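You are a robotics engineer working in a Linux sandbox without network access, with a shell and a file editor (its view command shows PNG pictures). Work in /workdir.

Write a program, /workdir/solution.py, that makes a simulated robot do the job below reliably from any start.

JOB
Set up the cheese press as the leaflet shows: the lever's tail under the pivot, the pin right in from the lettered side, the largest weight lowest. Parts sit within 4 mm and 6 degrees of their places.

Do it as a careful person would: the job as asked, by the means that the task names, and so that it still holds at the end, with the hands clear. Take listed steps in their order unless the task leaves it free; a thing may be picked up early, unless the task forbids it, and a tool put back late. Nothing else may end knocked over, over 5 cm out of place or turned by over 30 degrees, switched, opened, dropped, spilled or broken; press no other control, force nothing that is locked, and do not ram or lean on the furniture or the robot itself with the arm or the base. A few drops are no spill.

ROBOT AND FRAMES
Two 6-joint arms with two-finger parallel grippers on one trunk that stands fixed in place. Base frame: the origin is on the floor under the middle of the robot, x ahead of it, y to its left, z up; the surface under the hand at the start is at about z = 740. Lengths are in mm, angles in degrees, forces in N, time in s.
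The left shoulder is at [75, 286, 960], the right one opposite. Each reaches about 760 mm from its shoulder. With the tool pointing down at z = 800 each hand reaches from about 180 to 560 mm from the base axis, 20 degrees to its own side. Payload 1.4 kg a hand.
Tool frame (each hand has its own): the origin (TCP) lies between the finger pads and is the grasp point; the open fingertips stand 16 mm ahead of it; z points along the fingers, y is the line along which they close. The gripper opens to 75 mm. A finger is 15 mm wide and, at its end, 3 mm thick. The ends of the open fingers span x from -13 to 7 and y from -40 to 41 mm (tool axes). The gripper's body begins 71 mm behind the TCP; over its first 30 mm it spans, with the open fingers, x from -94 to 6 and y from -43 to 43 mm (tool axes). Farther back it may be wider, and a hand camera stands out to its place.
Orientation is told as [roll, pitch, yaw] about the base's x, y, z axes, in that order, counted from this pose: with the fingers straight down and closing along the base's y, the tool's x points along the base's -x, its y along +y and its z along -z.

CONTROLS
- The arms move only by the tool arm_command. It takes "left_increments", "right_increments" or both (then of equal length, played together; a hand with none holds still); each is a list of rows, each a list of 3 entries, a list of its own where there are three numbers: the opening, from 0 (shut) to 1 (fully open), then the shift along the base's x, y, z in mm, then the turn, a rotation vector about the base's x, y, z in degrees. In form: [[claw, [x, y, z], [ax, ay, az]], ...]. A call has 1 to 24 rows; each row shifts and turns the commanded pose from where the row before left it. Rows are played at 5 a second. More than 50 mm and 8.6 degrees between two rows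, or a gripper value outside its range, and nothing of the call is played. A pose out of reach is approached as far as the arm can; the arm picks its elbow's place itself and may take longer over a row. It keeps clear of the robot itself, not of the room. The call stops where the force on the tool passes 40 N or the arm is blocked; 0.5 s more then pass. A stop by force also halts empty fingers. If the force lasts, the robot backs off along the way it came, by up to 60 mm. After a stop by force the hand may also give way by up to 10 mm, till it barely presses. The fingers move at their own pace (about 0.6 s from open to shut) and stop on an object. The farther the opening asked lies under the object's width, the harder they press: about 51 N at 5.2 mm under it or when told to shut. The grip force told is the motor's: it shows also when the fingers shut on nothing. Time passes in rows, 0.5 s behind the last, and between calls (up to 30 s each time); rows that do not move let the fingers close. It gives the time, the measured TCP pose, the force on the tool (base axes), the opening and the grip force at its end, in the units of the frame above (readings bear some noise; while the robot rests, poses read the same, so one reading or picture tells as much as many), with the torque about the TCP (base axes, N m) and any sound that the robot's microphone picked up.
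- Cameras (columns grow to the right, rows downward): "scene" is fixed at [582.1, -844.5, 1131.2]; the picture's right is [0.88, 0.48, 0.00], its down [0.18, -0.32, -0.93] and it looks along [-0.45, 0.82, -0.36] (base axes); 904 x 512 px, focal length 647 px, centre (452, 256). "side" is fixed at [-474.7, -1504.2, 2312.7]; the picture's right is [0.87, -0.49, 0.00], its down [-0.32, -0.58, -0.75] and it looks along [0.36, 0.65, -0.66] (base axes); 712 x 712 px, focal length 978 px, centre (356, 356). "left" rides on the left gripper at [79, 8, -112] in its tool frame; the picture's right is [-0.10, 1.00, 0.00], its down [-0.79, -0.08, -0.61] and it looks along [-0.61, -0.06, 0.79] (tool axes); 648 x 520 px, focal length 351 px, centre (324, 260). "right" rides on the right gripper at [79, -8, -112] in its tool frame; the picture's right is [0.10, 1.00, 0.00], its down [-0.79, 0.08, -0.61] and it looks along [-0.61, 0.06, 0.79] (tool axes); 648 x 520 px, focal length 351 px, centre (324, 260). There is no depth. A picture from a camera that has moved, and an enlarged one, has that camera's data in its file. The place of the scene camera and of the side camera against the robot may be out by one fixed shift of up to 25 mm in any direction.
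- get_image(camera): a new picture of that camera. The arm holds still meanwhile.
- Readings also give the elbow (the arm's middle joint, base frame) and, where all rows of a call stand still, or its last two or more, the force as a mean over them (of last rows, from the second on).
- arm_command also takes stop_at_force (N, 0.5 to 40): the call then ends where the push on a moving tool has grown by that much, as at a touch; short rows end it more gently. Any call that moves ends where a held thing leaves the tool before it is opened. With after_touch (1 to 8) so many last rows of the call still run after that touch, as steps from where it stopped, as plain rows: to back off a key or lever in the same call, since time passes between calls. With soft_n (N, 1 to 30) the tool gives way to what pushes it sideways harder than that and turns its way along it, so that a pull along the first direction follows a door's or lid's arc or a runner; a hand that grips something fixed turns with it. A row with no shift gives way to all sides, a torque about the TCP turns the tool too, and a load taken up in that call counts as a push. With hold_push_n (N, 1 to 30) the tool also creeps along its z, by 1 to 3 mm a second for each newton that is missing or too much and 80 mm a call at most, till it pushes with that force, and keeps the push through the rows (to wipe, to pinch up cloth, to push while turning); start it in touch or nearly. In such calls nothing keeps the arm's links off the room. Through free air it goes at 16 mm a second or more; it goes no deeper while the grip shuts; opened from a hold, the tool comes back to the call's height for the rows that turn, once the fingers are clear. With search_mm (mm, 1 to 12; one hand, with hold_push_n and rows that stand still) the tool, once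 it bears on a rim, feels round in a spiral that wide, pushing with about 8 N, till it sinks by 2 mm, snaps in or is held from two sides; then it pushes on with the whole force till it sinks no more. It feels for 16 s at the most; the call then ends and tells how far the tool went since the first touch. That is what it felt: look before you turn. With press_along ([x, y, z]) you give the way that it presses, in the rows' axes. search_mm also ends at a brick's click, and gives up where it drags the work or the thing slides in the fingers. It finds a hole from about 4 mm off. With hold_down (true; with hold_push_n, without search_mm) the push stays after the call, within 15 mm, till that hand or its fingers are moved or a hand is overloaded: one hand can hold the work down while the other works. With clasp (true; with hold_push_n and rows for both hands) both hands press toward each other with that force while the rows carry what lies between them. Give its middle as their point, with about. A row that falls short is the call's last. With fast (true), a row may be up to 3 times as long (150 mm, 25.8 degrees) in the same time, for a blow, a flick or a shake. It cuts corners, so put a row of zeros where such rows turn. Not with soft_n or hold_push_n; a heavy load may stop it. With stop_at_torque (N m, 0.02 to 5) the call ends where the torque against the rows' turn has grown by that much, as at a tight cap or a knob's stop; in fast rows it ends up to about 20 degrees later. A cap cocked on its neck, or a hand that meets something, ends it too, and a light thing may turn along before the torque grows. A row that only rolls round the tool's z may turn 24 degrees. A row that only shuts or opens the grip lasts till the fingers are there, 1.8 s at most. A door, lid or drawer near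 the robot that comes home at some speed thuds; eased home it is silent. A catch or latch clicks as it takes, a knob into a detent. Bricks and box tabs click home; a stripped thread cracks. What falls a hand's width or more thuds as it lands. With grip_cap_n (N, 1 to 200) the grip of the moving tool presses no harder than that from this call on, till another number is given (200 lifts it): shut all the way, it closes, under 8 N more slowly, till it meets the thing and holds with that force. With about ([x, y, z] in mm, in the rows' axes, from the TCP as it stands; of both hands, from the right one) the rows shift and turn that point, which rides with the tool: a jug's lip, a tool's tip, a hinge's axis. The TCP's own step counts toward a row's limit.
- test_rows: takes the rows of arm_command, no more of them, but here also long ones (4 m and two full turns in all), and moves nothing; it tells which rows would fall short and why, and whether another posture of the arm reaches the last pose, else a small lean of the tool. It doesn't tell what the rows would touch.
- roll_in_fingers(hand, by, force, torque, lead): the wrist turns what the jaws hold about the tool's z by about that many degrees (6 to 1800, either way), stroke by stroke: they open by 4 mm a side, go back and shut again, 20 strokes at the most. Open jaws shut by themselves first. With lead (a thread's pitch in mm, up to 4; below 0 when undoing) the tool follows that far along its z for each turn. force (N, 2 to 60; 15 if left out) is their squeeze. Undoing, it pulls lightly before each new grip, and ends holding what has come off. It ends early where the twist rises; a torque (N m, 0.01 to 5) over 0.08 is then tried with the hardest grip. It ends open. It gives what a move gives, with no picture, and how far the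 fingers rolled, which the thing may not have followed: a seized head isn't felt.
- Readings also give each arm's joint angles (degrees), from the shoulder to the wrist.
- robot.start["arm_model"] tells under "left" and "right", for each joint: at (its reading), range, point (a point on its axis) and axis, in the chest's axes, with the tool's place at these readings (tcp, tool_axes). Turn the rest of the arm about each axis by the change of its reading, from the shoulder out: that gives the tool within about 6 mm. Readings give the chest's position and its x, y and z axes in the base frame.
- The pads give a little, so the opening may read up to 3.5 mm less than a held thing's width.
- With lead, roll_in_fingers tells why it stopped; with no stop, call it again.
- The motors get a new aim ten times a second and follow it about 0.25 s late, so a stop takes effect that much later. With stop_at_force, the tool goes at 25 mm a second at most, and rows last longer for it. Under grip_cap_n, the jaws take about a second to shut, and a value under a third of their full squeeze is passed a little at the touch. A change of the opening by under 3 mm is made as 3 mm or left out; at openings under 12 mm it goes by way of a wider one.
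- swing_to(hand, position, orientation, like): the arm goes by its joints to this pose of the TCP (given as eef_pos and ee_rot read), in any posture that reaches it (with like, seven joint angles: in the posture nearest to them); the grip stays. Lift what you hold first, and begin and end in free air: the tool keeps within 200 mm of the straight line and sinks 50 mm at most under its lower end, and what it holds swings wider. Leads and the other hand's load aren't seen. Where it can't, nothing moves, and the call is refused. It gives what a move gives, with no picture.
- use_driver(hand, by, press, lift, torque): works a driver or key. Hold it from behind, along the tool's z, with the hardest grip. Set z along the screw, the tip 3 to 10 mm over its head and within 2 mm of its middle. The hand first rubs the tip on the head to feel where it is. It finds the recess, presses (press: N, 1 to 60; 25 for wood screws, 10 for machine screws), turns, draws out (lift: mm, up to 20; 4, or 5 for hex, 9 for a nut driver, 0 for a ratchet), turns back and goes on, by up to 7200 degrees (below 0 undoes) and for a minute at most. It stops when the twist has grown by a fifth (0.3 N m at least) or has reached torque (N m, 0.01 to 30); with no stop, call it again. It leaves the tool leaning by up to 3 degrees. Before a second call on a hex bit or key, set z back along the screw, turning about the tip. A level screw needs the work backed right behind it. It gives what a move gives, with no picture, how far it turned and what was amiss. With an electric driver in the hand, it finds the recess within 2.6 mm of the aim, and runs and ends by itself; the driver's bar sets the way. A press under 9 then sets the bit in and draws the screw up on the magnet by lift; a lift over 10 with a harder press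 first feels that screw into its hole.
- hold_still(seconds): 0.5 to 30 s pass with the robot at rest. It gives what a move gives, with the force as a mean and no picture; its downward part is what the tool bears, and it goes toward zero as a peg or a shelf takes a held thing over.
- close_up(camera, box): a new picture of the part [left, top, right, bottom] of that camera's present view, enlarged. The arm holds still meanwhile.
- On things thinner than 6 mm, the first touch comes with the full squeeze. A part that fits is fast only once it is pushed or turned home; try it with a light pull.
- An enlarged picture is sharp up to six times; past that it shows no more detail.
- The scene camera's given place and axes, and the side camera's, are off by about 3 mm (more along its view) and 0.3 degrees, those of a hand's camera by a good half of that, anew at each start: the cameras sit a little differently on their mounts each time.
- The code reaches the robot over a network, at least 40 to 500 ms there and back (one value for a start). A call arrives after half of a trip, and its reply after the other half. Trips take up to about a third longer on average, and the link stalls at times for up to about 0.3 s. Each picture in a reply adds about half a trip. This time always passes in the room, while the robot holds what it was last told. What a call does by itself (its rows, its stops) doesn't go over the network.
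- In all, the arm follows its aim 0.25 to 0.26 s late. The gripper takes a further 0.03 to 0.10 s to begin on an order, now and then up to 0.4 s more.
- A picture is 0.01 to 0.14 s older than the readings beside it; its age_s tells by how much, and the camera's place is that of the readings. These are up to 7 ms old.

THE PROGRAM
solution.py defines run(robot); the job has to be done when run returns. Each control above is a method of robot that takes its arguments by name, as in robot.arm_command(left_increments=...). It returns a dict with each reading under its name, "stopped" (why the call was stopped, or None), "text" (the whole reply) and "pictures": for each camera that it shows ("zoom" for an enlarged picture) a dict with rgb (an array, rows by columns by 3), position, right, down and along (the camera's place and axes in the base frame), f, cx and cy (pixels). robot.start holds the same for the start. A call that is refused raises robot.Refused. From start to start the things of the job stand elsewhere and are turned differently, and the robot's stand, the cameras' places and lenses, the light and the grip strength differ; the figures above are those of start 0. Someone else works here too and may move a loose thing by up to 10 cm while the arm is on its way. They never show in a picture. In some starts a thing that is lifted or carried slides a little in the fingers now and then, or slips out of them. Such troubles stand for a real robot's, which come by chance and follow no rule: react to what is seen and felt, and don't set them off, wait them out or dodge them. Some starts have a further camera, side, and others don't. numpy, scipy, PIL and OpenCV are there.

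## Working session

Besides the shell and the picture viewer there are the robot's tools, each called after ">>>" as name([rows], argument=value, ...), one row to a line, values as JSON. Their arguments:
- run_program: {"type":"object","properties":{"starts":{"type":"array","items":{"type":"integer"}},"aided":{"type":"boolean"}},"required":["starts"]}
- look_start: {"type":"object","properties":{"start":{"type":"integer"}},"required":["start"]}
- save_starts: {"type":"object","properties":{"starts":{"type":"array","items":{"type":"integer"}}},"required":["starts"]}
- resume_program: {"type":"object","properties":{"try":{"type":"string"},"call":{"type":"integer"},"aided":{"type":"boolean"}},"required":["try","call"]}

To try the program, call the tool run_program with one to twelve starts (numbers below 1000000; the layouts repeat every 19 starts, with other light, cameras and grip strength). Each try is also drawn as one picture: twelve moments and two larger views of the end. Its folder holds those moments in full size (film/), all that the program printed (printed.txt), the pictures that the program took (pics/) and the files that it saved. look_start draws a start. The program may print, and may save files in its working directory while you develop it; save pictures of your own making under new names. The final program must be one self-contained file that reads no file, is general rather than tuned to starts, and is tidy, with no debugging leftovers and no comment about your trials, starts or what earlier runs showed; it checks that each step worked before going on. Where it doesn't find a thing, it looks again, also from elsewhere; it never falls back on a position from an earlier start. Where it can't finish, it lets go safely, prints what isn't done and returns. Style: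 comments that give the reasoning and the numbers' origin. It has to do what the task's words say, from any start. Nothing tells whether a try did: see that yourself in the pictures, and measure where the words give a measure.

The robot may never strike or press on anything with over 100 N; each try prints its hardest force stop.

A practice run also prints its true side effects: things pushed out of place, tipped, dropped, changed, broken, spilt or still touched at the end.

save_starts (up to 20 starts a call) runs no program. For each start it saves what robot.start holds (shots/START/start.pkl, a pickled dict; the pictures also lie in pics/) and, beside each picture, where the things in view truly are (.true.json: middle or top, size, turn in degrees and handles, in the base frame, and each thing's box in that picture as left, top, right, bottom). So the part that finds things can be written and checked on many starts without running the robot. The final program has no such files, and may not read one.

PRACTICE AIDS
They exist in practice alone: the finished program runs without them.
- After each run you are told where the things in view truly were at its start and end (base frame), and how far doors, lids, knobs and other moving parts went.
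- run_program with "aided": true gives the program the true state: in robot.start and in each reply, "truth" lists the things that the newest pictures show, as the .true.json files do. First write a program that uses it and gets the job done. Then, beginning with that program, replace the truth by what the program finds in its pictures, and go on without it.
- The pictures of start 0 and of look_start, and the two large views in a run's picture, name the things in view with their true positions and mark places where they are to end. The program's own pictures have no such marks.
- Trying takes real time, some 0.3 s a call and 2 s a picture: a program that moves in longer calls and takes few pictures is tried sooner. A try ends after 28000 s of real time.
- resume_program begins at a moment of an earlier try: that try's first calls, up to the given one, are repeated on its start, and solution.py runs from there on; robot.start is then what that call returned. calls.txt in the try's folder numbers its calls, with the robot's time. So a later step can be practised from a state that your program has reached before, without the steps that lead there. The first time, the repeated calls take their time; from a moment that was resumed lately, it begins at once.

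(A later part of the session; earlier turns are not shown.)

```bash
cd /workdir; cat src/a_geometry.py src/b_models.py
```

```text
"""Set up the lever cheese press in the order of its leaflet.

Every thing has a solid model.  One Kalman filter holds the poses of the things and the errors of
both arms, and corrects them from the edges in each picture.  Grips and ways are searched with the
arm's kinematics and the same models.  Lengths are in mm, angles in degrees; a pose is a 4 x 4 matrix.
"""
import copy
from collections import namedtuple
from functools import cached_property, lru_cache

import cv2
import numpy as np
from scipy.linalg import block_diag
from scipy.spatial import ConvexHull
from scipy.spatial.transform import Rotation

X, Y, Z = np.eye(3)
ORIGIN = np.zeros(3)
HANDS = {'left': 1, 'right': -1}    # with the sign of their side's y
TABLE = 740.0                       # height of the table top, from the task
DOWN = np.diag([-1.0, 1.0, -1.0])   # tool axes at roll = pitch = yaw = 0, from the task


class Failure(Exception):
    """A step did not work."""


# ---------------------------------------------------------------------------------------- geometry

def rot(vector):
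    return Rotation.from_rotvec(vector, degrees=True).as_matrix()


def rotvec(pose):
    return Rotation.from_matrix(pose[..., :3, :3]).as_rotvec(degrees=True)


def frame(place=(0, 0, 0), turn=(0, 0, 0)):
    """Pose from a place and a rotation vector (or a matrix that is nearly a rotation)."""
    pose, turn = np.eye(4), np.asarray(turn, float)
    pose[:3, :3] = Rotation.from_matrix(turn).as_matrix() if turn.ndim == 2 else rot(turn)
    pose[:3, 3] = place
    return pose


def hinge(point, axis, angles):
    """Poses that turn about a line by each of the angles."""
    k = np.cross(np.eye(3), axis)
    a = np.radians(np.asarray(angles, float))[..., None, None]
    poses = np.zeros(a.shape[:-2] + (4, 4))
    poses[..., :3, :3] = np.eye(3) + np.sin(a) * k + (1 - np.cos(a)) * (k @ k)
    poses[..., :3, 3] = point - poses[..., :3, :3] @ point
    poses[..., 3, 3] = 1
    return poses


def spin(angles):
    return hinge(np.zeros(3), Z, angles)


def inv(pose):
    return np.linalg.inv(pose)


def apply(pose, points):
    points = np.asarray(points, float)
    offset = pose[..., :3, 3] if points.ndim == 1 else pose[..., None, :3, 3]
    return points @ np.swapaxes(pose[..., :3, :3], -1, -2) + offset


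def norm(vectors):
    return np.linalg.norm(vectors, axis=-1)


def unit(vectors):
    vectors = np.asarray(vectors, float)
    return vectors / np.maximum(norm(vectors), 1e-12)[..., None]


def wrap(angles):
    return (angles + 180) % 360 - 180


def angle_about(axis, u, v):
    """Turn about the axis that brings u towards v."""
    sine = np.cross(u, v) @ axis
    return np.degrees(np.arctan2(sine, (u * v).sum(-1) - (u @ axis) * (v @ axis)))


def yaw_of(pose):
    return np.degrees(np.arctan2(pose[1, 0], pose[0, 0]))


def tilt_of(pose):
    return np.degrees(np.arccos(np.clip(pose[2, 2], -1, 1)))


def least_turn(u, v):
    """The smallest rotation that brings direction u onto direction v."""
    axis = unit(np.cross(u, v))
    return rot(axis * angle_about(axis, np.asarray(u, float), np.asarray(v, float)))


def nudged(pose, change):
    """The pose shifted and turned about its own origin, both in its parent's axes."""
    return frame(pose[:3, 3] + change[:3], rot(change[3:]) @ pose[:3, :3])


def difference(a, b):
    """The change that nudges pose a into pose b."""
    return np.r_[b[:3, 3] - a[:3, 3], rotvec(b @ inv(a))]


def between(a, b, share):
    return nudged(a, share * difference(a, b))


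def raised(pose, height):
    return frame(Z * height) @ pose


def twist_map(point, axes):
    """Maps a small shift and turn about a point, in these axes, to a twist about the origin."""
    turn = np.radians(axes)
    return np.block([[axes, np.cross(point, turn.T).T], [np.zeros((3, 3)), turn]])


def spaced(low, high, step):
    return np.linspace(low, high, int(np.ceil(abs(high - low) / step)) + 1)


def circle(radius, z, step):
    a = spaced(0, 2 * np.pi, step / max(radius, step))[:-1]
    return np.c_[radius * np.cos(a), radius * np.sin(a), np.full(len(a), z)]


UPRIGHT, ALONG_X, ALONG_Y = frame(), frame(turn=90 * Y), frame(turn=-90 * X)


class Shape:
    """Solid pieces (they hide and collide), points on their skin, and the edges that show.

    An edge has a weight: 1 for a rim or an outline, less for a crease or a foot in its own shadow.
    """
    FINE = 0.4      # edge points lie this far apart: about a pixel of a hand camera at the fingers
    COARSE = 5.0    # skin points lie this far apart

    def __init__(self):
        self.hulls, self.tubes, self.sides = [], [], []
        self.skin = np.zeros((0, 3))
        self.edges = np.zeros((0, 7))   # point, tangent, weight

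    @cached_property
    def middle(self):
        return (self.skin.min(0) + self.skin.max(0)) / 2

    @cached_property
    def radius(self):
        return norm(self.skin - self.middle).max()

    @cached_property
    def paint(self):
        """Points that have the thing's colour."""
        return self.skin

    def hull(self, corners):
        self.hulls.append(np.unique(ConvexHull(corners).equations.round(4), axis=0))
        self.skin = np.vstack([self.skin, corners])
        return self

    def box(self, low, high, step=COARSE):
        self.hulls.append(np.c_[np.vstack([-np.eye(3), np.eye(3)]), np.r_[low, np.negative(high)]])
        grid = np.stack(np.meshgrid(*(spaced(a, b, step) for a, b in zip(low, high))), -1).reshape(-1, 3)
        self.skin = np.vstack([self.skin, grid[((grid == low) | (grid == high)).any(1)]])
        return self

    def tube(self, inner, outer, z0, z1, at=UPRIGHT):
        self.tubes.append((inv(at), inner, outer, z0, z1))
        rings = [circle(r, z, self.COARSE) for r in spaced(inner, outer, 2 * self.COARSE) for z in (z0, z1)]
        rings += [circle(outer, z, self.COARSE) for z in spaced(z0, z1, 2 * self.COARSE)[1:-1]]
        self.skin = np.vstack([self.skin, apply(at, np.vstack(rings))])
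        return self

    def path(self, corners, weight=1.0, closed=False):
        corners = np.array(corners, float)
        for a, b in list(zip(corners, np.roll(corners, -1, 0)))[:None if closed else -1]:
            self.edges = np.vstack([self.edges, self.line(a, b, weight)])
        return self

    def ring(self, radius, z, weight=1.0, at=UPRIGHT):
        points = circle(radius, z, self.FINE)
        tangents = unit(np.cross(Z, points)) @ at[:3, :3].T
        self.edges = np.vstack([self.edges, np.c_[apply(at, points), tangents, np.full(len(points), weight)]])
        return self

    def side(self, r0, z0, r1, z1, at=UPRIGHT):
        """The outline of a cylinder or cone, which depends on the eye."""
        self.sides.append((at, r0, z0, r1, z1))
        return self

    def drum(self, inner, outer, z0, z1, foot=0.3, at=UPRIGHT):
        self.tube(inner, outer, z0, z1, at).side(outer, z0, outer, z1, at).ring(outer, z1, 1.0, at)
        return self.ring(outer, z0, foot, at) if foot else self

    def line(self, a, b, weight):
        share = spaced(0, 1, self.FINE / norm(b - a))[1:-1, None]
        return np.c_[a + share * (b - a), np.tile(np.r_[unit(b - a), weight], (len(share), 1))]

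    def edges_from(self, eye):
        edges = [self.edges]
        for at, r0, z0, r1, z1 in self.sides:
            x, y, z = apply(inv(at), eye)
            cosine = (r0 + (r1 - r0) * (z - z0) / (z1 - z0)) / max(np.hypot(x, y), 1e-6)
            if abs(cosine) < 1:
                for a in np.arctan2(y, x) + np.arccos(cosine) * np.array([1, -1]):
                    out = np.array([np.cos(a), np.sin(a), 0])
                    edges.append(self.line(apply(at, r0 * out + z0 * Z), apply(at, r1 * out + z1 * Z), 1.0))
        return np.vstack(edges)

    def hides(self, points, eye, grow=-0.3):
        """Which lines of sight pass through the solid; shrunk a little, it leaves its own edges free."""
        rays, hidden = eye - points, np.zeros(len(points), bool)
        for planes in self.hulls:
            slope = rays @ planes[:, :3].T + 1e-9
            cut = (grow - points @ planes[:, :3].T - planes[:, 3]) / slope
            enter, leave = np.where(slope < 0, cut, 0).max(1), np.where(slope > 0, cut, 1).min(1)
            hidden |= enter.clip(0) < leave.clip(None, 1)
        for into, inner, outer, z0, z1 in self.tubes:
            p, v = apply(into, points), rays @ into[:3, :3].T + 1e-9
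            cuts = (np.array([[z0 - grow], [z1 + grow]]) - p[:, 2]) / v[:, 2]
            enter, leave = cuts.min(0).clip(0), cuts.max(0).clip(None, 1)
            p, v = p[:, :2], v[:, :2]
            nearest = np.clip(-(p * v).sum(1) / (v * v).sum(1), enter, np.maximum(enter, leave))
            radii = norm(p + np.array([nearest, enter, leave])[..., None] * v)
            hidden |= (enter < leave) & (radii[0] < outer + grow) & (radii.max(0) > inner - grow * (inner > 0))
        return hidden

    def distance(self, points):
        """Distance of points from the solid, negative inside (exact for boxes and tubes)."""
        gaps = [points @ planes[:, :3].T + planes[:, 3] for planes in self.hulls]
        for into, inner, outer, z0, z1 in self.tubes:
            p = apply(into, points)
            r = np.hypot(p[:, 0], p[:, 1])
            radial = np.maximum(inner - r, r - outer) if inner else r - outer
            gaps.append(np.c_[radial, np.maximum(z0 - p[:, 2], p[:, 2] - z1)])
        return np.min([norm(g.clip(0)) + g.max(1).clip(None, 0) for g in gaps], 0)


class Balls:
    """A solid made of balls (x, y, z, radius), for the parts of the robot."""

    def __init__(self, balls):
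        self.centres, self.radii = balls[:, :3], balls[:, 3]
        self.middle = self.centres.mean(0)
        self.radius = (norm(self.centres - self.middle) + self.radii).max()

    def hides(self, points, eye, grow):
        rays, offsets = (points - eye)[:, None], self.centres - eye
        share = ((rays * offsets).sum(-1) / (rays * rays).sum(-1)).clip(0, 1)
        return (norm(share[..., None] * rays - offsets) < self.radii + grow).any(1)

    def distance(self, points):
        return (norm(points[:, None] - self.centres) - self.radii).min(1)


# ------------------------------------------------------------------------------------------ models
# All sizes of the kit and of the hand were measured in enlarged pictures.  A thing's origin is the
# middle of its foot, unless its function says otherwise.

def rectangle(x0, x1, y, z):
    return [[x0, -y, z], [x1, -y, z], [x1, y, z], [x0, y, z]]


def base_shape():
    """Origin on the table under the mold's axis; x runs along the lever, the lettered side is -y."""
    s = Shape().box([-109.7, -75, 0], [210.8, 75, 21], 12)
    s.path(rectangle(-109.7, 210.8, 75, 20.8), closed=True).path(rectangle(-109.7, 210.6, 74.8, 0), 0.3, True)
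    # The post: its slot is 18 wide, begins at z = 127 and has a back wall at x = -98.
    s.box([-110, -24.5, 22], [-70, 24.5, 127], 10).box([-110, -9, 127], [-98, 9, 185], 10)
    s.box([-110, -24.5, 127], [-70, -9, 185], 10).box([-110, 9, 127], [-70, 24.5, 185], 10)
    half = [(-110, 24.5), (-70, 24.5), (-70, 9), (-98, 9)]
    s.path([[x, y, 185] for x, y in half] + [[x, -y, 185] for x, y in half[::-1]], closed=True)
    s.path([[-70, -9, 127], [-70, 9, 127]])
    pivot = frame([-83, 0, 168.5]) @ ALONG_Y
    s.tube(0, 5, -26.5, 26.5, pivot).side(5, -9, 5, 9, pivot)
    for sign in (1, -1):
        s.ring(5, sign * 26.3, 1.0, pivot)
        for x, y in half[:3]:
            s.path([[x, sign * y, 22], [x, sign * y, 185]], 1.0 if y > 9 else 0.5)
        for x in (-47.4, 47.4):
            peg = frame([x, sign * 47.4, 0])
            s.tube(0, 4, 22, 31, peg).side(4, 22, 4, 30.5, peg).ring(4, 22, 0.5, peg).ring(3.7, 30.4, 0.5, peg)
    return s


def pan_shape():
    s = Shape().drum(59, 62.1, 3.7, 18.7).tube(0, 59.5, 0, 4.5)
    return s.ring(59.1, 18.4).ring(58.9, 4.5, 0.3)


def plate_shape():
    s = Shape().drum(0, 57.4, 1.5, 5.8).drum(48, 50.9, 5.9, 21)
    return s.ring(48.2, 20.6, 0.6).ring(47.8, 5.9, 0.3)


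def mold_shape():
    """The curd fills it up to z = 45."""
    s = Shape().drum(42.8, 46.5, 1, 68.6, 0.6).tube(0, 44, 0, 45)
    return s.ring(42.7, 67.4, 0.5)


def follower_shape():
    return Shape().drum(0, 42, 0.6, 12.1).drum(11.3, 20, 12.3, 36.2).ring(11.2, 34.8).ring(12.8, 36.2, 0.3)


def plunger_shape():
    """The lever passes along x; the holes lie along y at z = 62."""
    s = Shape().drum(0, 11, 0, 38).box([-13.7, -17, 38], [13.7, 17, 50])
    s.box([-13.7, -17, 50], [13.7, -8.7, 76]).box([-13.7, 8.7, 50], [13.7, 17, 76])
    half = [(17, 38), (17, 76), (8.7, 76), (8.7, 50)]
    fork = half + [(-y, z) for y, z in half[::-1]]
    for x in (-13.7, 13.7):
        s.path([[x, y, z] for y, z in fork], closed=True)
    for y, z in fork:
        s.path([[-13.7, y, z], [13.7, y, z]])
    for y in (-17, -8.7, 8.7, 17):
        s.ring(4.0, y, 1.5, frame([0, 0, 62]) @ ALONG_Y)
    return s


def lever_shape():
    """Origin under its hole, x from the tail to the spike.  Its long edges weigh less: they fit either way round."""
    s = Shape().box([-97, -8, 0], [195, 8, 24])
    for x in (-93.5, 195):
        s.path([[x, -8, 0], [x, -8, 24], [x, 8, 24], [x, 8, 0]], 1.0 if x > 0 else 0.7)
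    for y in (-8, 8):
        s.path([[-93.5, y, 24], [195, y, 24]], 0.4).path([[-93.5, y, 0], [195, y, 0]], 0.25)
        s.ring(4.3, y, 1.5, frame([0, 0, 12]) @ ALONG_Y)
    spike = frame([SPIKE, 0, 0])
    s.drum(0, 15, 24, 26, 0, spike).tube(0, 4, 26, 74, spike).side(4, 26, 4, 72, spike)
    return s.ring(2.2, 74, 0.3, spike)


def pin_shape():
    """Origin on its axis under the head, x towards the tip; the head's flats face z."""
    a = np.radians(np.arange(0, 360, 60))
    back, front = (np.c_[np.full(6, x), 10.4 * np.cos(a), 10.4 * np.sin(a)] for x in (-18, 0))
    s = Shape().hull(np.vstack([back, front])).path(back, closed=True).path(front, closed=True)
    for p, q in zip(back, front):
        s.path([p, q])
    s.skin = np.vstack([s.skin] + [(back + (x + 18) * X) * [1, 0.99, 0.99] for x in (-15, -12, -9, -6, -3)])
    s.paint = s.skin[12:]   # the shank is of steel
    return s.tube(0, 3.5, 0, 40, ALONG_X).side(3.5, 0, 3.5, 37, ALONG_X).side(3.5, 37, 1.3, 42, ALONG_X)


def weight_shape(radius):
    return Shape().drum(4.5, radius, 0, 14).ring(4.5, 12.5).ring(5.7, 14, 0.5)


def board_shape():
    s = Shape().box([-110, -150, 0], [110, 150, 10], 20)
    return s.path(rectangle(-110, 110, 150, 9.7), closed=True).path(rectangle(-110, 110, 150, 0.3), 0.3, True)


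def holder_shape():
    """The ring on the right parts board that the plunger may stand in."""
    return Shape().drum(12, 20, 0, 14).ring(12, 14)


def leaflet_shape():
    """Origin under the middle of the sheet's lower edge; the sheet leans back along x."""
    sheet = np.array([[0, -210, 4], [0, 210, 4], [151, 210, 264], [151, -210, 264]], float)
    s = Shape().hull(np.vstack([sheet, [[193, y, 0] for y in (-210, 0, 210)]])).path(sheet, closed=True)
    s.skin = np.array([[151 * h, y, 5 + 260 * h] for h in spaced(0.03, 0.97, 0.08) for y in spaced(-203, 203, 30)])
    return s


@lru_cache(maxsize=8)
def hand_shape(opening):
    """What the hand hides and shows, in the tool frame; a finger is a thin triangle with its back towards -x."""
    s = Shape().box([-100, -45, -100], [10, 45, -64], 40).tube(0, 32, -190, -100, frame([-45, 0, 0]))
    back = [(5.3, 0, 15.8), (-5.6, 0, 15.8), (-19, 0, 0.3), (-29.2, 0, -16), (-42, 0, -35.7)]
    side = [(5.3, 3.2, 13.8), (6.8, 5.6, -7.7), (7.4, 7, -15.7), (9.8, 17.8, -47.7)]
    waist = [back[3], side[2], (7.4, 0, -16), (-29.2, 3, -16)]
    root = [(10, 0, -64), (10, 22.5, -62), (-60, 0, -64), (-60, 22, -64)]
    for sign in (1, -1):
        tip, middle, end, back_edge, side_edge = ((np.array(corners) + Y * opening / 2) * [1, sign, 1]
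                                                  for corners in (back[:3] + side[:2], waist, root, back, side))
        s.hull(np.vstack([tip, middle])).hull(np.vstack([middle, end])).path(back_edge).path(side_edge)
    return s


def hand_balls(opening, side):
    """The hand with its camera as balls (x, y, z, radius) in the tool frame."""
    balls = []
    for z in (14.2, 11, 7, 2, -3, -9, -16, -24, -33, -43, -55):
        half = np.interp(-z, [-14, 8, 16, 55], [1.6, 2.8, 3.5, 11])
        back = np.interp(-z, [-15.8, -0.3, 16, 29, 40, 45], [-6, -19.5, -32, -50, -72, -96])
        front = np.interp(-z, [-14, 55], [5.3, 10])
        for x in spaced(back + half, front - half, max(5, 2 * half)):
            balls += [(x, sign * (opening / 2 + half), z, half) for sign in (1, -1)]
    balls += [(x, y, -80, 18) for x in (-90, -63, -37, -10) for y in (-33, 0, 33)]
    balls += [(-45, 0, z, 33) for z in (-115, -145, -175)] + [(-90, 0, -110, 20)]
    balls += [(x, 4 * side, -125, 8) for x in (0, 15, 30, 45, 60, 72)] + [(89, 9 * side, -123, 18)]
    return np.array(balls, float)


SPIKE = 170.0   # the spike's place along the lever
WEIGHTS = {'large weight': 29.0, 'medium weight': 24.0, 'small weight': 19.0}
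SHAPES = {'base': base_shape(), 'pan': pan_shape(), 'plate': plate_shape(), 'mold': mold_shape(),
          'follower': follower_shape(), 'plunger': plunger_shape(), 'lever': lever_shape(), 'pin': pin_shape(),
          **{name: weight_shape(radius) for name, radius in WEIGHTS.items()},
          'left board': board_shape(), 'right board': board_shape(), 'holder': holder_shape(),
          'leaflet': leaflet_shape()}
ROUND = ('pan', 'plate', 'mold', 'follower', 'holder', *WEIGHTS)
FLOORS = {'left board': (-110, 110, 150, 10), 'right board': (-110, 110, 150, 10), 'base': (-110, 210, 75, 22)}
# The blocks on the parts boards that the lever and the pin lie on or between, in the axes of those two.
RESTS = {'lever': Shape().box([-60, -17, 0], [-40, 17, 8]).box([100, -17, 0], [120, 17, 8]),
         'pin': Shape().box([21, -12, -9], [29, 12, -3.5])}
# The beam with the mast and the feet of both arms on it, in the chest's axes.  The beam is drawn 22 mm
# too large, because the robot's own guard keeps the hands that far from it.
TRUNK = Shape().box([-162, -472, -182], [162, 472, -73], 200).tube(0, 35, -95, 520)
TRUNK.tube(0, 55, -95, 40, frame([60, 300, 0])).tube(0, 55, -95, 40, frame([60, -300, 0]))

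# Colours as ranges of CIE L, a, b, wide enough for shade and for a camera's cast.  The table
# (a about -9) falls into none of them.
WOOD, GREY = ((25, 100), (-6, 14), (7, 45)), ((30, 100), (-4.5, 5), (-14, 13))
IRON, BROWN = ((8, 80), (-4.5, 5), (-16, 7)), ((12, 88), (5, 45), (3, 55))
BLUE, BRASS = ((8, 80), (-12, 25), (-70, -14)), ((20, 100), (-18, 18), (28, 95))
ANY = ((0, 100), (-128, 128), (-128, 128))
COLOURS = {'base': WOOD, 'pan': GREY, 'plate': BLUE, 'mold': GREY, 'follower': BROWN, 'plunger': WOOD,
           'lever': BROWN, 'pin': BRASS, **{name: IRON for name in WEIGHTS}, 'left board': WOOD,
           'right board': WOOD, 'holder': BROWN, 'leaflet': GREY, 'left': ANY, 'right': ANY}
```

```bash
cd /workdir; cat src/c_chain.py src/d_view.py src/e_belief.py
```

```text
# -------------------------------------------------------------------------------------- kinematics

class Chain:
    """One arm: a turning base, three parallel joints, and a wrist that swings and rolls."""
    USED = [0, 1, 3, 4, 5, 6]   # the third entry of the readings is no joint

    def __init__(self, model, chest):
        self.points = apply(chest, model['point'])[self.USED]
        self.axes = unit(np.array(model['axis'])[self.USED] @ chest[:3, :3].T)
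        self.zero = np.array(model['at'])[self.USED]
        self.low, self.high = np.array(model['range'])[self.USED].T
        self.home = chest @ frame(model['tcp'], np.transpose(model['tool_axes']))
        # The last two axes meet in the wrist point.
        self.wrist = self.points[5] + self.axes[5] * ((self.points[4] - self.points[5]) @ self.axes[5])

    def links(self, joints):
        """How each link has moved from the model's posture: (..., 6, 4, 4)."""
        turns = np.asarray(joints) - self.zero
        poses = [np.eye(4)]
        for j in range(6):
            poses.append(poses[-1] @ hinge(self.points[j], self.axes[j], turns[..., j]))
        return np.stack(poses[1:], -3)

    def tool(self, joints):
        return self.links(joints)[..., 5, :, :] @ self.home

    def lines(self, joints):
        """A point on each joint's axis, and its direction."""
        links = self.links(joints)
        points, axes = (np.einsum('...jab,jb->...ja', links[..., :3, :3], v) for v in (self.points, self.axes))
        return points + links[..., :3, 3], axes

    def solve(self, poses):
        """Joint angles (elbow up) for tool poses, and how many mm of reach are to spare."""
        p, a = self.points, self.axes
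        change = poses @ inv(self.home)
        wrist = apply(change, self.wrist)
        ahead = np.cross(a[1], Z)
        aside = np.clip((self.wrist - p[0]) @ a[1] / norm((wrist - p[0])[..., :2]), -1, 1)
        base = angle_about(a[0], ahead, wrist - p[0]) - np.degrees(np.arcsin(aside)) * a[0][2]
        change = hinge(p[0], a[0], -base) @ change
        last = change[..., :3, :3] @ a[5]
        swing = np.degrees(np.arcsin(np.clip(last @ a[1], -1, 1)) - np.arcsin(a[5] @ a[1]))
        swing = swing * np.sign(np.cross(a[4], a[5]) @ a[1])
        swung = hinge(p[4], a[4], swing)
        pitch = angle_about(a[1], swung[..., :3, :3] @ a[5], last)
        pitched = hinge(p[3], a[1], pitch)
        rest = inv(pitched @ swung) @ change
        roll = angle_about(a[5], a[4], rest[..., :3, :3] @ a[4])
        span = apply(change, self.wrist) - apply(pitched, self.wrist) + p[3] - p[1]
        upper, fore = p[2] - p[1], p[3] - p[2]
        cosine = (norm(span) ** 2 - upper @ upper - fore @ fore) / (2 * norm(upper) * norm(fore))
        elbow = np.degrees(np.arccos(np.clip(cosine, -1, 1))) - angle_about(a[1], upper, fore)
        shoulder = angle_about(a[1], apply(hinge(p[2], a[1], elbow), p[3]) - p[1], span)
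        joints = self.zero + np.stack([base, shoulder, elbow, pitch - shoulder - elbow, swing, roll], -1)
        middle = (self.low + self.high) / 2
        return wrap(joints - middle) + middle, norm(upper) + norm(fore) - norm(span)

    def freedom(self, joints):
        """Degrees to the nearest joint limit."""
        return np.minimum(joints - self.low, self.high - joints).min(-1)

    def balls(self, joints):
        """Upper arm, forearm and wrist motors as balls (..., n, 4); sizes as seen in the pictures."""
        links = self.links(joints)
        p = [apply(links[..., j, :, :], self.points[j]) for j in range(6)]
        wrist = apply(links[..., 4, :, :], self.wrist)
        centres = [p[1] + (p[2] - p[1]) * t for t in (0.4, 0.6, 0.8, 1)]
        centres += [p[2] + (p[3] - p[2]) * t for t in (0.2, 0.4, 0.6, 0.8, 1)]
        centres += [(p[3] + p[4]) / 2, p[4] + (p[4] - wrist) * 0.5, wrist]
        centres = np.stack(centres, -2)
        radii = np.array([35, 35, 40, 55, 45, 32, 32, 35, 45, 40, 42, 35.0])
        return np.concatenate([centres, np.broadcast_to(radii[:, None], centres.shape[:-1] + (1,))], -1)


# ---------------------------------------------------------------------------------------- pictures

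def thinned(rows, count):
    """At most so many rows, evenly chosen."""
    return rows[np.linspace(0, len(rows) - 1, min(count, len(rows))).astype(int)]


def hidden(points, eye, solids):
    """Which points the solids (shape, pose, margin) hide from the eye."""
    result = np.zeros(len(points), bool)
    for shape, pose, margin in solids:
        middle, rays = apply(pose, shape.middle) - eye, unit(points - eye)
        near = ~result & (norm(np.cross(rays, middle)) < shape.radius + margin)
        if near.any():
            into = inv(pose)
            result[near] = shape.hides(apply(into, points[near]), apply(into, eye), margin)
    return result


class View:
    """A picture, with the posture that the arms had when it was taken.  Points are in camera axes."""
    FAINT = 1.5     # a slope of so many Lab units a pixel counts as half an edge; grain stays under 1

    def __init__(self, camera, picture, posture):
        self.camera, self.posture = camera + ' camera', posture
        self.focal, self.centre = picture['f'], np.array([picture['cx'], picture['cy']]) - 0.5
        self.lab = cv2.cvtColor(picture['rgb'].astype(np.float32) / 255, cv2.COLOR_RGB2Lab)
        self.size = np.array(self.lab.shape[1::-1])
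        self.cache = {}

    def project(self, points):
        return points[..., :2] * (self.focal / np.maximum(points[..., 2:], 1)) + self.centre

    def shows(self, points):
        pixels = self.project(points)
        return (points[..., 2] > 30) & ((pixels > 3) & (pixels < self.size - 4)).all(-1)

    @staticmethod
    def read(image, pixels, border=cv2.BORDER_CONSTANT):
        """The image's values at rows of pixels."""
        pixels = pixels.astype(np.float32)
        return np.concatenate([cv2.remap(image, pixels[i:i + 30000], None, cv2.INTER_LINEAR, borderMode=border)
                               for i in range(0, len(pixels), 30000)])

    def smooth(self, blur):
        """The picture blurred, with hue counting for more than shade."""
        return cv2.GaussianBlur(self.lab * np.float32([1, 1.5, 1.5]), (0, 0), blur)

    def field(self, blur):
        """Edge direction as cosine and sine of its double angle, of length 1 at a clear edge."""
        level = round(2 * np.log2(max(blur, 1)))
        if level not in self.cache:
            blur = 2 ** (level / 2)
            image = self.smooth(0.6 * blur)
            u, v = cv2.Sobel(image, -1, 1, 0) / 8, cv2.Sobel(image, -1, 0, 1) / 8
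            power = (u * u + v * v).sum(2, keepdims=True) + self.FAINT ** 2 * min(1, 2.5 / blur) ** 2
            field = np.dstack([(u * u - v * v).sum(2), (2 * u * v).sum(2)]) / power
            self.cache[level] = cv2.GaussianBlur(field, (0, 0), 0.5 * blur)
        return self.cache[level]

    def colour(self, name):
        """1 where the picture has the thing's colour."""
        if COLOURS[name] not in self.cache:
            low, high = np.transpose(COLOURS[name])
            lab = cv2.GaussianBlur(self.lab, (0, 0), 1)
            self.cache[COLOURS[name]] = ((lab >= low) & (lab <= high)).all(2).astype(np.float32)
        return self.cache[COLOURS[name]]

    def edge_near(self, pixels, normals, reach):
        """Offset along each normal of the nearest clear edge, and its clearness from 0 to 1."""
        blur = max(0.7, round(reach / 4, 1))
        if ('smooth', blur) not in self.cache:
            self.cache['smooth', blur] = self.smooth(blur)
        steps = np.linspace(-reach, reach, 21)
        along, across = normals[:, None, ::-1] * [blur, -blur], normals[:, None] * blur
        line = pixels[:, None] + steps[:, None] * normals[:, None]
        rise = sum(sign * self.read(self.cache['smooth', blur], line + sign * across + k * along, cv2.BORDER_REPLICATE)
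                   for sign in (1, -1) for k in (-2, 0, 2))
        rise = norm(rise) / 3
        before, at, after = rise[:, :-2], rise[:, 1:-1], rise[:, 2:]
        clear = ((at >= before) & (at > after)) * at ** 2 / (at ** 2 + (4 * self.FAINT) ** 2)
        best = np.arange(len(at)), (clear * np.exp(-2 * (steps[1:-1] / reach) ** 2)).argmax(1)
        vertex = 0.5 * (before - after)[best] / np.minimum((before - 2 * at + after)[best], -1e-6)
        return steps[1:-1][best[1]] + reach / 10 * vertex.clip(-1, 1), clear[best]


class Outline:
    """The edges and the skin of a shape that a picture shows, at a pose in camera axes."""

    def __init__(self, view, shape, pose, solids=(), count=400):
        edges = shape.edges_from(inv(pose)[:3, 3])
        points, tangents = apply(pose, edges[:, :3]), edges[:, 3:6] @ pose[:3, :3].T
        strides = view.project(points + shape.FINE * tangents) - view.project(points)
        length = np.cumsum(norm(strides) * view.shows(points))
        self.spacing = max(3.0, length[-1] / count)
        keep = np.flatnonzero(np.diff(length // self.spacing, prepend=0))
        eye, itself = np.zeros(3), (shape, pose, -0.3)
        keep = keep[~hidden(points[keep], eye, [itself, *solids])]
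        self.points, self.weights = points[keep], edges[keep, 6]
        self.normals = unit(strides[keep, ::-1] * [-1, 1])
        self.doubled = np.c_[self.normals[:, 0] ** 2 - self.normals[:, 1] ** 2, 2 * self.normals.prod(1)]
        self.length = self.spacing * self.weights.sum()     # in pixels
        skin = apply(pose, thinned(shape.paint, count // 2))
        skin = skin[~hidden(skin, eye, [itself])]
        self.skin = skin[view.shows(skin) & ~hidden(skin, eye, solids)]
        self.share = len(self.skin) / max(len(skin), 1)     # so much of the shape is in plain view
        self.view, self.origin = view, pose[:3, 3]

    def slopes(self, points):
        """How the pixels of points move with a shift and a turn of the shape: (n, 2, 6)."""
        x, y, z = points.T
        pinhole = np.moveaxis([[1 / z, 0 * z, -x / z ** 2], [0 * z, 1 / z, -y / z ** 2]], 2, 0) * self.view.focal
        return np.dstack([pinhole, np.radians(np.cross((points - self.origin)[:, None], pinhole))])

    def normal_slopes(self):
        return np.einsum('ni,nij->nj', self.normals, self.slopes(self.points))

    def edge_score(self, pixels, blur, mask=None):
        """From -1 to 1: how well the edges, put at each row of pixels, lie along those of the picture."""
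        field, weights = self.view.read(self.view.field(blur), pixels), self.weights / self.weights.sum()
        if mask is None:
            return field.reshape(len(pixels), -1) @ (self.doubled * weights[:, None]).ravel()
        seen = self.view.read(mask, pixels)
        return (np.einsum('pnk,nk->pn', field, self.doubled) * seen) @ weights / np.sqrt(np.maximum(seen @ weights, 0.2))


class Fit:
    """A thing's pose in camera axes, fitted to a picture from a guess with a covariance."""
    LEAST = 40      # pixels of edge that a fit needs

    def __init__(self, view, name, guess, cov, solids):
        self.view, self.name, self.solids = view, name, solids
        self.pose, self.quality = guess, 0.0
        self.shape = solids_shape(name, view)
        if self.search(cov) and self.refine(guess, np.linalg.inv(cov)):
            self.judge()

    def trace(self, count):
        self.outline = Outline(self.view, self.shape, self.pose, self.solids, count)
        self.length, self.share = self.outline.length, self.outline.share
        return self.length > self.LEAST

    def search(self, cov):
        """Try poses at random, then ever closer round the best ones in an ever sharper picture."""
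        if not self.trace(300):
            return False
        view, outline, random = self.view, self.outline, np.random.default_rng(0)
        root = np.linalg.cholesky(cov)
        _, spreads, axes = np.linalg.svd(outline.normal_slopes() @ root, full_matrices=False)
        spreads, root = spreads / np.sqrt(len(outline.points)), root @ axes.T
        skin = thinned(outline.skin, 30)
        points = np.vstack([outline.points, skin])
        pixels, slopes = view.project(points), (outline.slopes(points) @ root).reshape(-1, len(spreads))
        blur, n = np.clip(spreads[0] / 2.5, 1.4, 8), len(outline.points)
        tries = 1.4 * random.normal(size=(int(np.clip(150 * np.prod(1 + spreads / blur), 400, 5000)), len(spreads)))
        for blur in np.maximum(blur / 1.6 ** np.arange(2 + int(np.log(blur / 1.4) / np.log(1.6))), 1.4):
            moved = pixels + (tries @ slopes.T).reshape(len(tries), -1, 2)
            score = outline.edge_score(moved[:, :n], blur) - 0.004 * (tries ** 2).sum(1)
            if len(skin):
                score += 0.2 * view.read(view.colour(self.name), moved[:, n:]).mean(1)
            best = tries[np.argsort(-score)[:25]]
            jitter = random.normal(size=(24, *best.shape)) * np.minimum(0.6, 0.5 * blur / (spreads + 1e-9))
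            tries = np.vstack([best, *(best + jitter)])
        self.pose = nudged(self.pose, root @ best[0])
        return True

    def refine(self, guess, stiffness):
        """Pull the outline onto the nearest edges; keep the equations for the filter."""
        for reach in (4, 3, 2.5, 2.5):
            if not self.trace(500):
                return False
            outline = self.outline
            # Edges are found to half a pixel, and the models are true to 0.25 mm.
            noise = np.hypot(0.5, 0.25 * self.view.focal / np.median(outline.points[:, 2]))
            reach *= max(1, noise / 0.8)
            offsets, clear = self.view.edge_near(self.view.project(outline.points), outline.normals, reach)
            weights = outline.weights * clear / (1 + (2.5 * offsets / reach) ** 2) ** 2
            # Neighbours along an edge err alike, so all points together count as 40 at the most.
            weights = np.sqrt(weights / (1 + weights.sum() / 40))[:, None] / noise
            rows = np.linalg.qr(weights * np.c_[outline.normal_slopes(), offsets], mode='r')
            self.slopes, self.offsets, self.at = rows[:6, :6], rows[:6, 6], self.pose
            pull = self.slopes.T @ self.offsets - stiffness @ difference(guess, self.pose)
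            self.pose = nudged(self.pose, np.linalg.solve(self.slopes.T @ self.slopes + stiffness, pull))
        self.met = clear * np.exp(-(offsets / (2 * noise)) ** 2)
        return True

    def judge(self):
        view, outline = self.view, self.outline
        self.edges = np.average(self.met, weights=outline.weights)
        self.aligned = outline.edge_score(view.project(outline.points)[None], 1.4)[0]
        self.colour = view.read(view.colour(self.name), view.project(outline.skin)[None]).mean() if len(outline.skin) > 4 else 0.5
        self.quality = (self.edges + self.aligned) / 2 * min(1, 0.6 + self.colour)


def solids_shape(name, view):
    return hand_shape(view.posture[name][1]) if name in HANDS else SHAPES[name]


# ------------------------------------------------------------------------------------------ belief

def tool_pose(reading, hand):
    turn = Rotation.from_euler('xyz', reading[hand + '_ee_rot'], degrees=True).as_matrix()
    return frame(reading[hand + '_eef_pos'], turn @ DOWN)


def camera_pose(picture):
    return frame(picture['position'], np.transpose([picture['right'], picture['down'], picture['along']]))


def spread(shift, turn):
    """Covariance of a pose from the standard deviations (one or three) of its shift and its turn."""
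    return np.diag(np.r_[np.ones(3) * shift, np.ones(3) * turn] ** 2)


class Belief:
    """A Kalman filter over a tree of poses: things, tools and cameras, each given against its parent.

    A tool hangs on its arm's root by the joint readings, which are off by an offset and by a sag that
    grows with the load's lever.  What these two do not explain is the tool's own small pose.
    """
    WOBBLE = spread(1.0, 0.25)  # what was left when such a model was fitted to pictures of the kit
    GATE = 45.0                 # chi-square of up to six values; past it a measurement is no mere noise

    def __init__(self, start):
        self.chest = frame(start['chest position'], np.transpose(start['chest axes']))
        self.chains = {hand: Chain(start['arm_model'][hand], self.chest) for hand in HANDS}
        self.posture = self.posture_of(start)
        self.mean, self.parent, self.slot, self.cov = {}, {}, {}, np.zeros((0, 0))
        # Spreads follow the task's figures for the cameras and the readings.
        self.set('scene camera', camera_pose(start['pictures']['scene']), spread(15, 0.3))
        for hand, side in HANDS.items():
            self.set(hand + ' root', frame(), spread(6, 0.3))
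            self.set(hand + ' offsets', np.zeros(6), spread(1.2, 3))
            self.set(hand + ' sag', np.zeros(6), spread(0.5, 0.5))
            self.set(hand, frame(), self.WOBBLE)
            mount = inv(tool_pose(start, hand)) @ camera_pose(start['pictures'][hand])
            self.set(hand + ' camera', mount, spread(1.8, 0.2), hand)
            # The tool's place is read about right in the middle of the work, whatever the offsets are.
            middle = frame([400, 300 * side, 880], DOWN)
            twists = self.jacobian(hand, self.chains[hand].solve(middle)[0])
            moves = twists[:3] + np.cross(twists[3:].T, middle[:3, 3]).T
            root = self.slot[hand + ' root'][:3]
            moves[:, root] = 0
            self.transform(root, np.eye(len(self.cov))[root] - moves)

    def posture_of(self, reading):
        """Joint angles and opening of each arm; the pose is read more finely than the joints are."""
        return {hand: (self.chains[hand].solve(tool_pose(reading, hand))[0], reading[hand + '_opening'])
                for hand in HANDS}

    def assume(self, posture):
        """Take up a new posture.

        A tool's own small pose is forgotten over some 15 degrees of joint travel, and a part of it
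        (the 0.3 mm of noise in the readings) with any move.
        """
        for hand in HANDS:
            travel = np.abs(posture[hand][0] - self.posture[hand][0]).max()
            kept = 0.95 * np.exp(-travel / 15) if travel > 0.005 else 1.0
            self.mean[hand] = between(frame(), self.mean[hand], kept)
            self.transform(self.slot[hand], kept * np.eye(len(self.cov))[self.slot[hand]])
            self.loosen(hand, (1 - kept ** 2) * self.WOBBLE)
        self.posture = posture

    def set(self, node, mean, cov, parent=None):
        """Enter a node anew, unrelated to the others."""
        if node not in self.slot:
            self.slot[node] = len(self.cov) + np.arange(6)
            self.cov = block_diag(self.cov, cov)
        self.cov[self.slot[node]] = self.cov[:, self.slot[node]] = 0
        self.mean[node], self.parent[node] = mean, parent
        self.loosen(node, cov)

    def loosen(self, node, cov):
        self.cov[np.ix_(self.slot[node], self.slot[node])] += cov

    def transform(self, slots, rows):
        """Make these errors linear functions of all errors."""
        self.cov[slots] = rows @ self.cov
        self.cov[:, slots] = self.cov @ rows.T

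    def copy(self):
        twin = copy.copy(self)
        twin.mean, twin.parent, twin.slot, twin.cov = dict(self.mean), dict(self.parent), dict(self.slot), self.cov.copy()
        return twin

    def things(self):
        return [name for name in self.mean if name in SHAPES]

    def levers(self, hand, joints):
        """The lever of a load at the tool about each joint, in units of 400 mm."""
        points, axes = self.chains[hand].lines(joints)
        return (np.cross(self.chains[hand].tool(joints)[..., None, :3, 3] - points, -Z) * axes).sum(-1) / 400

    def bent(self, hand, joints):
        """The true joint angles for these readings."""
        return joints + self.mean[hand + ' offsets'] + self.mean[hand + ' sag'] * self.levers(hand, joints)

    def flange(self, hand, joints=None):
        joints = self.posture[hand][0] if joints is None else joints
        return self.mean[hand + ' root'] @ self.chains[hand].tool(self.bent(hand, joints))

    def joints_for(self, hand, poses):
        """The joint readings at which the tool truly has these poses, and the reach to spare."""
        true, spare = self.chains[hand].solve(inv(self.mean[hand + ' root']) @ poses @ inv(self.mean[hand]))
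        joints = true - self.mean[hand + ' offsets']
        return joints + true - self.bent(hand, joints), spare

    def parent_pose(self, node):
        return self.flange(node) if node in HANDS else self.pose(self.parent[node])

    def pose(self, node):
        return frame() if node is None else self.parent_pose(node) @ self.mean[node]

    def jacobian(self, node, joints=None):
        """Maps the errors of all nodes to this node's twist about the origin."""
        if node is None:
            return np.zeros((6, len(self.cov)))
        if node in HANDS:
            joints = self.posture[node][0] if joints is None else joints
            parent, root = self.flange(node, joints), self.mean[node + ' root']
            points, axes = self.chains[node].lines(self.bent(node, joints))
            points, axes = apply(root, points), np.radians(axes @ root[:3, :3].T)
            twists = self.jacobian(node + ' root')
            twists[:, self.slot[node + ' offsets']] = np.c_[np.cross(points, axes), axes].T
            twists[:, self.slot[node + ' sag']] = twists[:, self.slot[node + ' offsets']] * self.levers(node, joints)
        else:
            parent, twists = self.parent_pose(node), self.jacobian(self.parent[node])
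        twists[:, self.slot[node]] = twist_map(apply(parent, self.mean[node][:3, 3]), parent[:3, :3])
        return twists

    def relative(self, node, other):
        """A node's pose in another's axes, and the map from all errors to its shift and turn there."""
        pose, base = self.pose(node), self.pose(other)
        twists = self.jacobian(node) - self.jacobian(other)
        return inv(base) @ pose, np.linalg.solve(twist_map(pose[:3, 3], base[:3, :3]), twists)

    def attach(self, node, parent):
        """From now on the node moves with this parent."""
        self.mean[node], rows = self.relative(node, parent)
        self.parent[node] = parent
        self.transform(self.slot[node], rows)

    def update(self, node, other, at, slopes, offsets, noise):
        """Take in: slopes @ (the node's pose in the other's axes, less `at`) = offsets.  False if unlikely."""
        before = self.mean
        for rounds in range(3):
            pose, rows = self.relative(node, other)
            rows = slopes @ rows
            miss = offsets - slopes @ difference(at, pose) + (rows @ step if rounds else 0)
            weight = np.linalg.inv(rows @ self.cov @ rows.T + noise)
            gain = self.cov @ rows.T @ weight
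            step = gain @ miss
            self.mean = {key: (nudged if mean.ndim == 2 else np.add)(mean, step[self.slot[key]])
                         for key, mean in before.items()}
        self.surprise = miss @ weight @ miss
        if self.surprise > self.GATE:
            self.mean = before
            return False
        self.cov = self.cov - gain @ rows @ self.cov
        self.cov = (self.cov + self.cov.T) / 2
        return True

    def observe(self, fit):
        """Take in a fit.  Its edges share errors of light and model, which more edges do not lessen."""
        distance = norm(fit.at[:3, 3])
        sight = unit(fit.at[:3, 3])
        floor = spread(0.1 + 0.2 * distance / fit.view.focal, np.degrees(0.25 / fit.shape.radius))
        floor[:3, :3] += np.outer(sight, sight) * (0.2 * distance / fit.shape.radius) ** 2
        noise = np.eye(6) + fit.slopes @ floor @ fit.slopes.T
        return self.update(fit.name, fit.view.camera, fit.at, fit.slopes, fit.offsets, noise)

    def constrain(self, node, other, pose, shift, turn):
        """Take in that the node has this pose in the other's axes, within these standard deviations."""
        return self.update(node, other, pose, np.eye(6), np.zeros(6), spread(shift, turn))
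```

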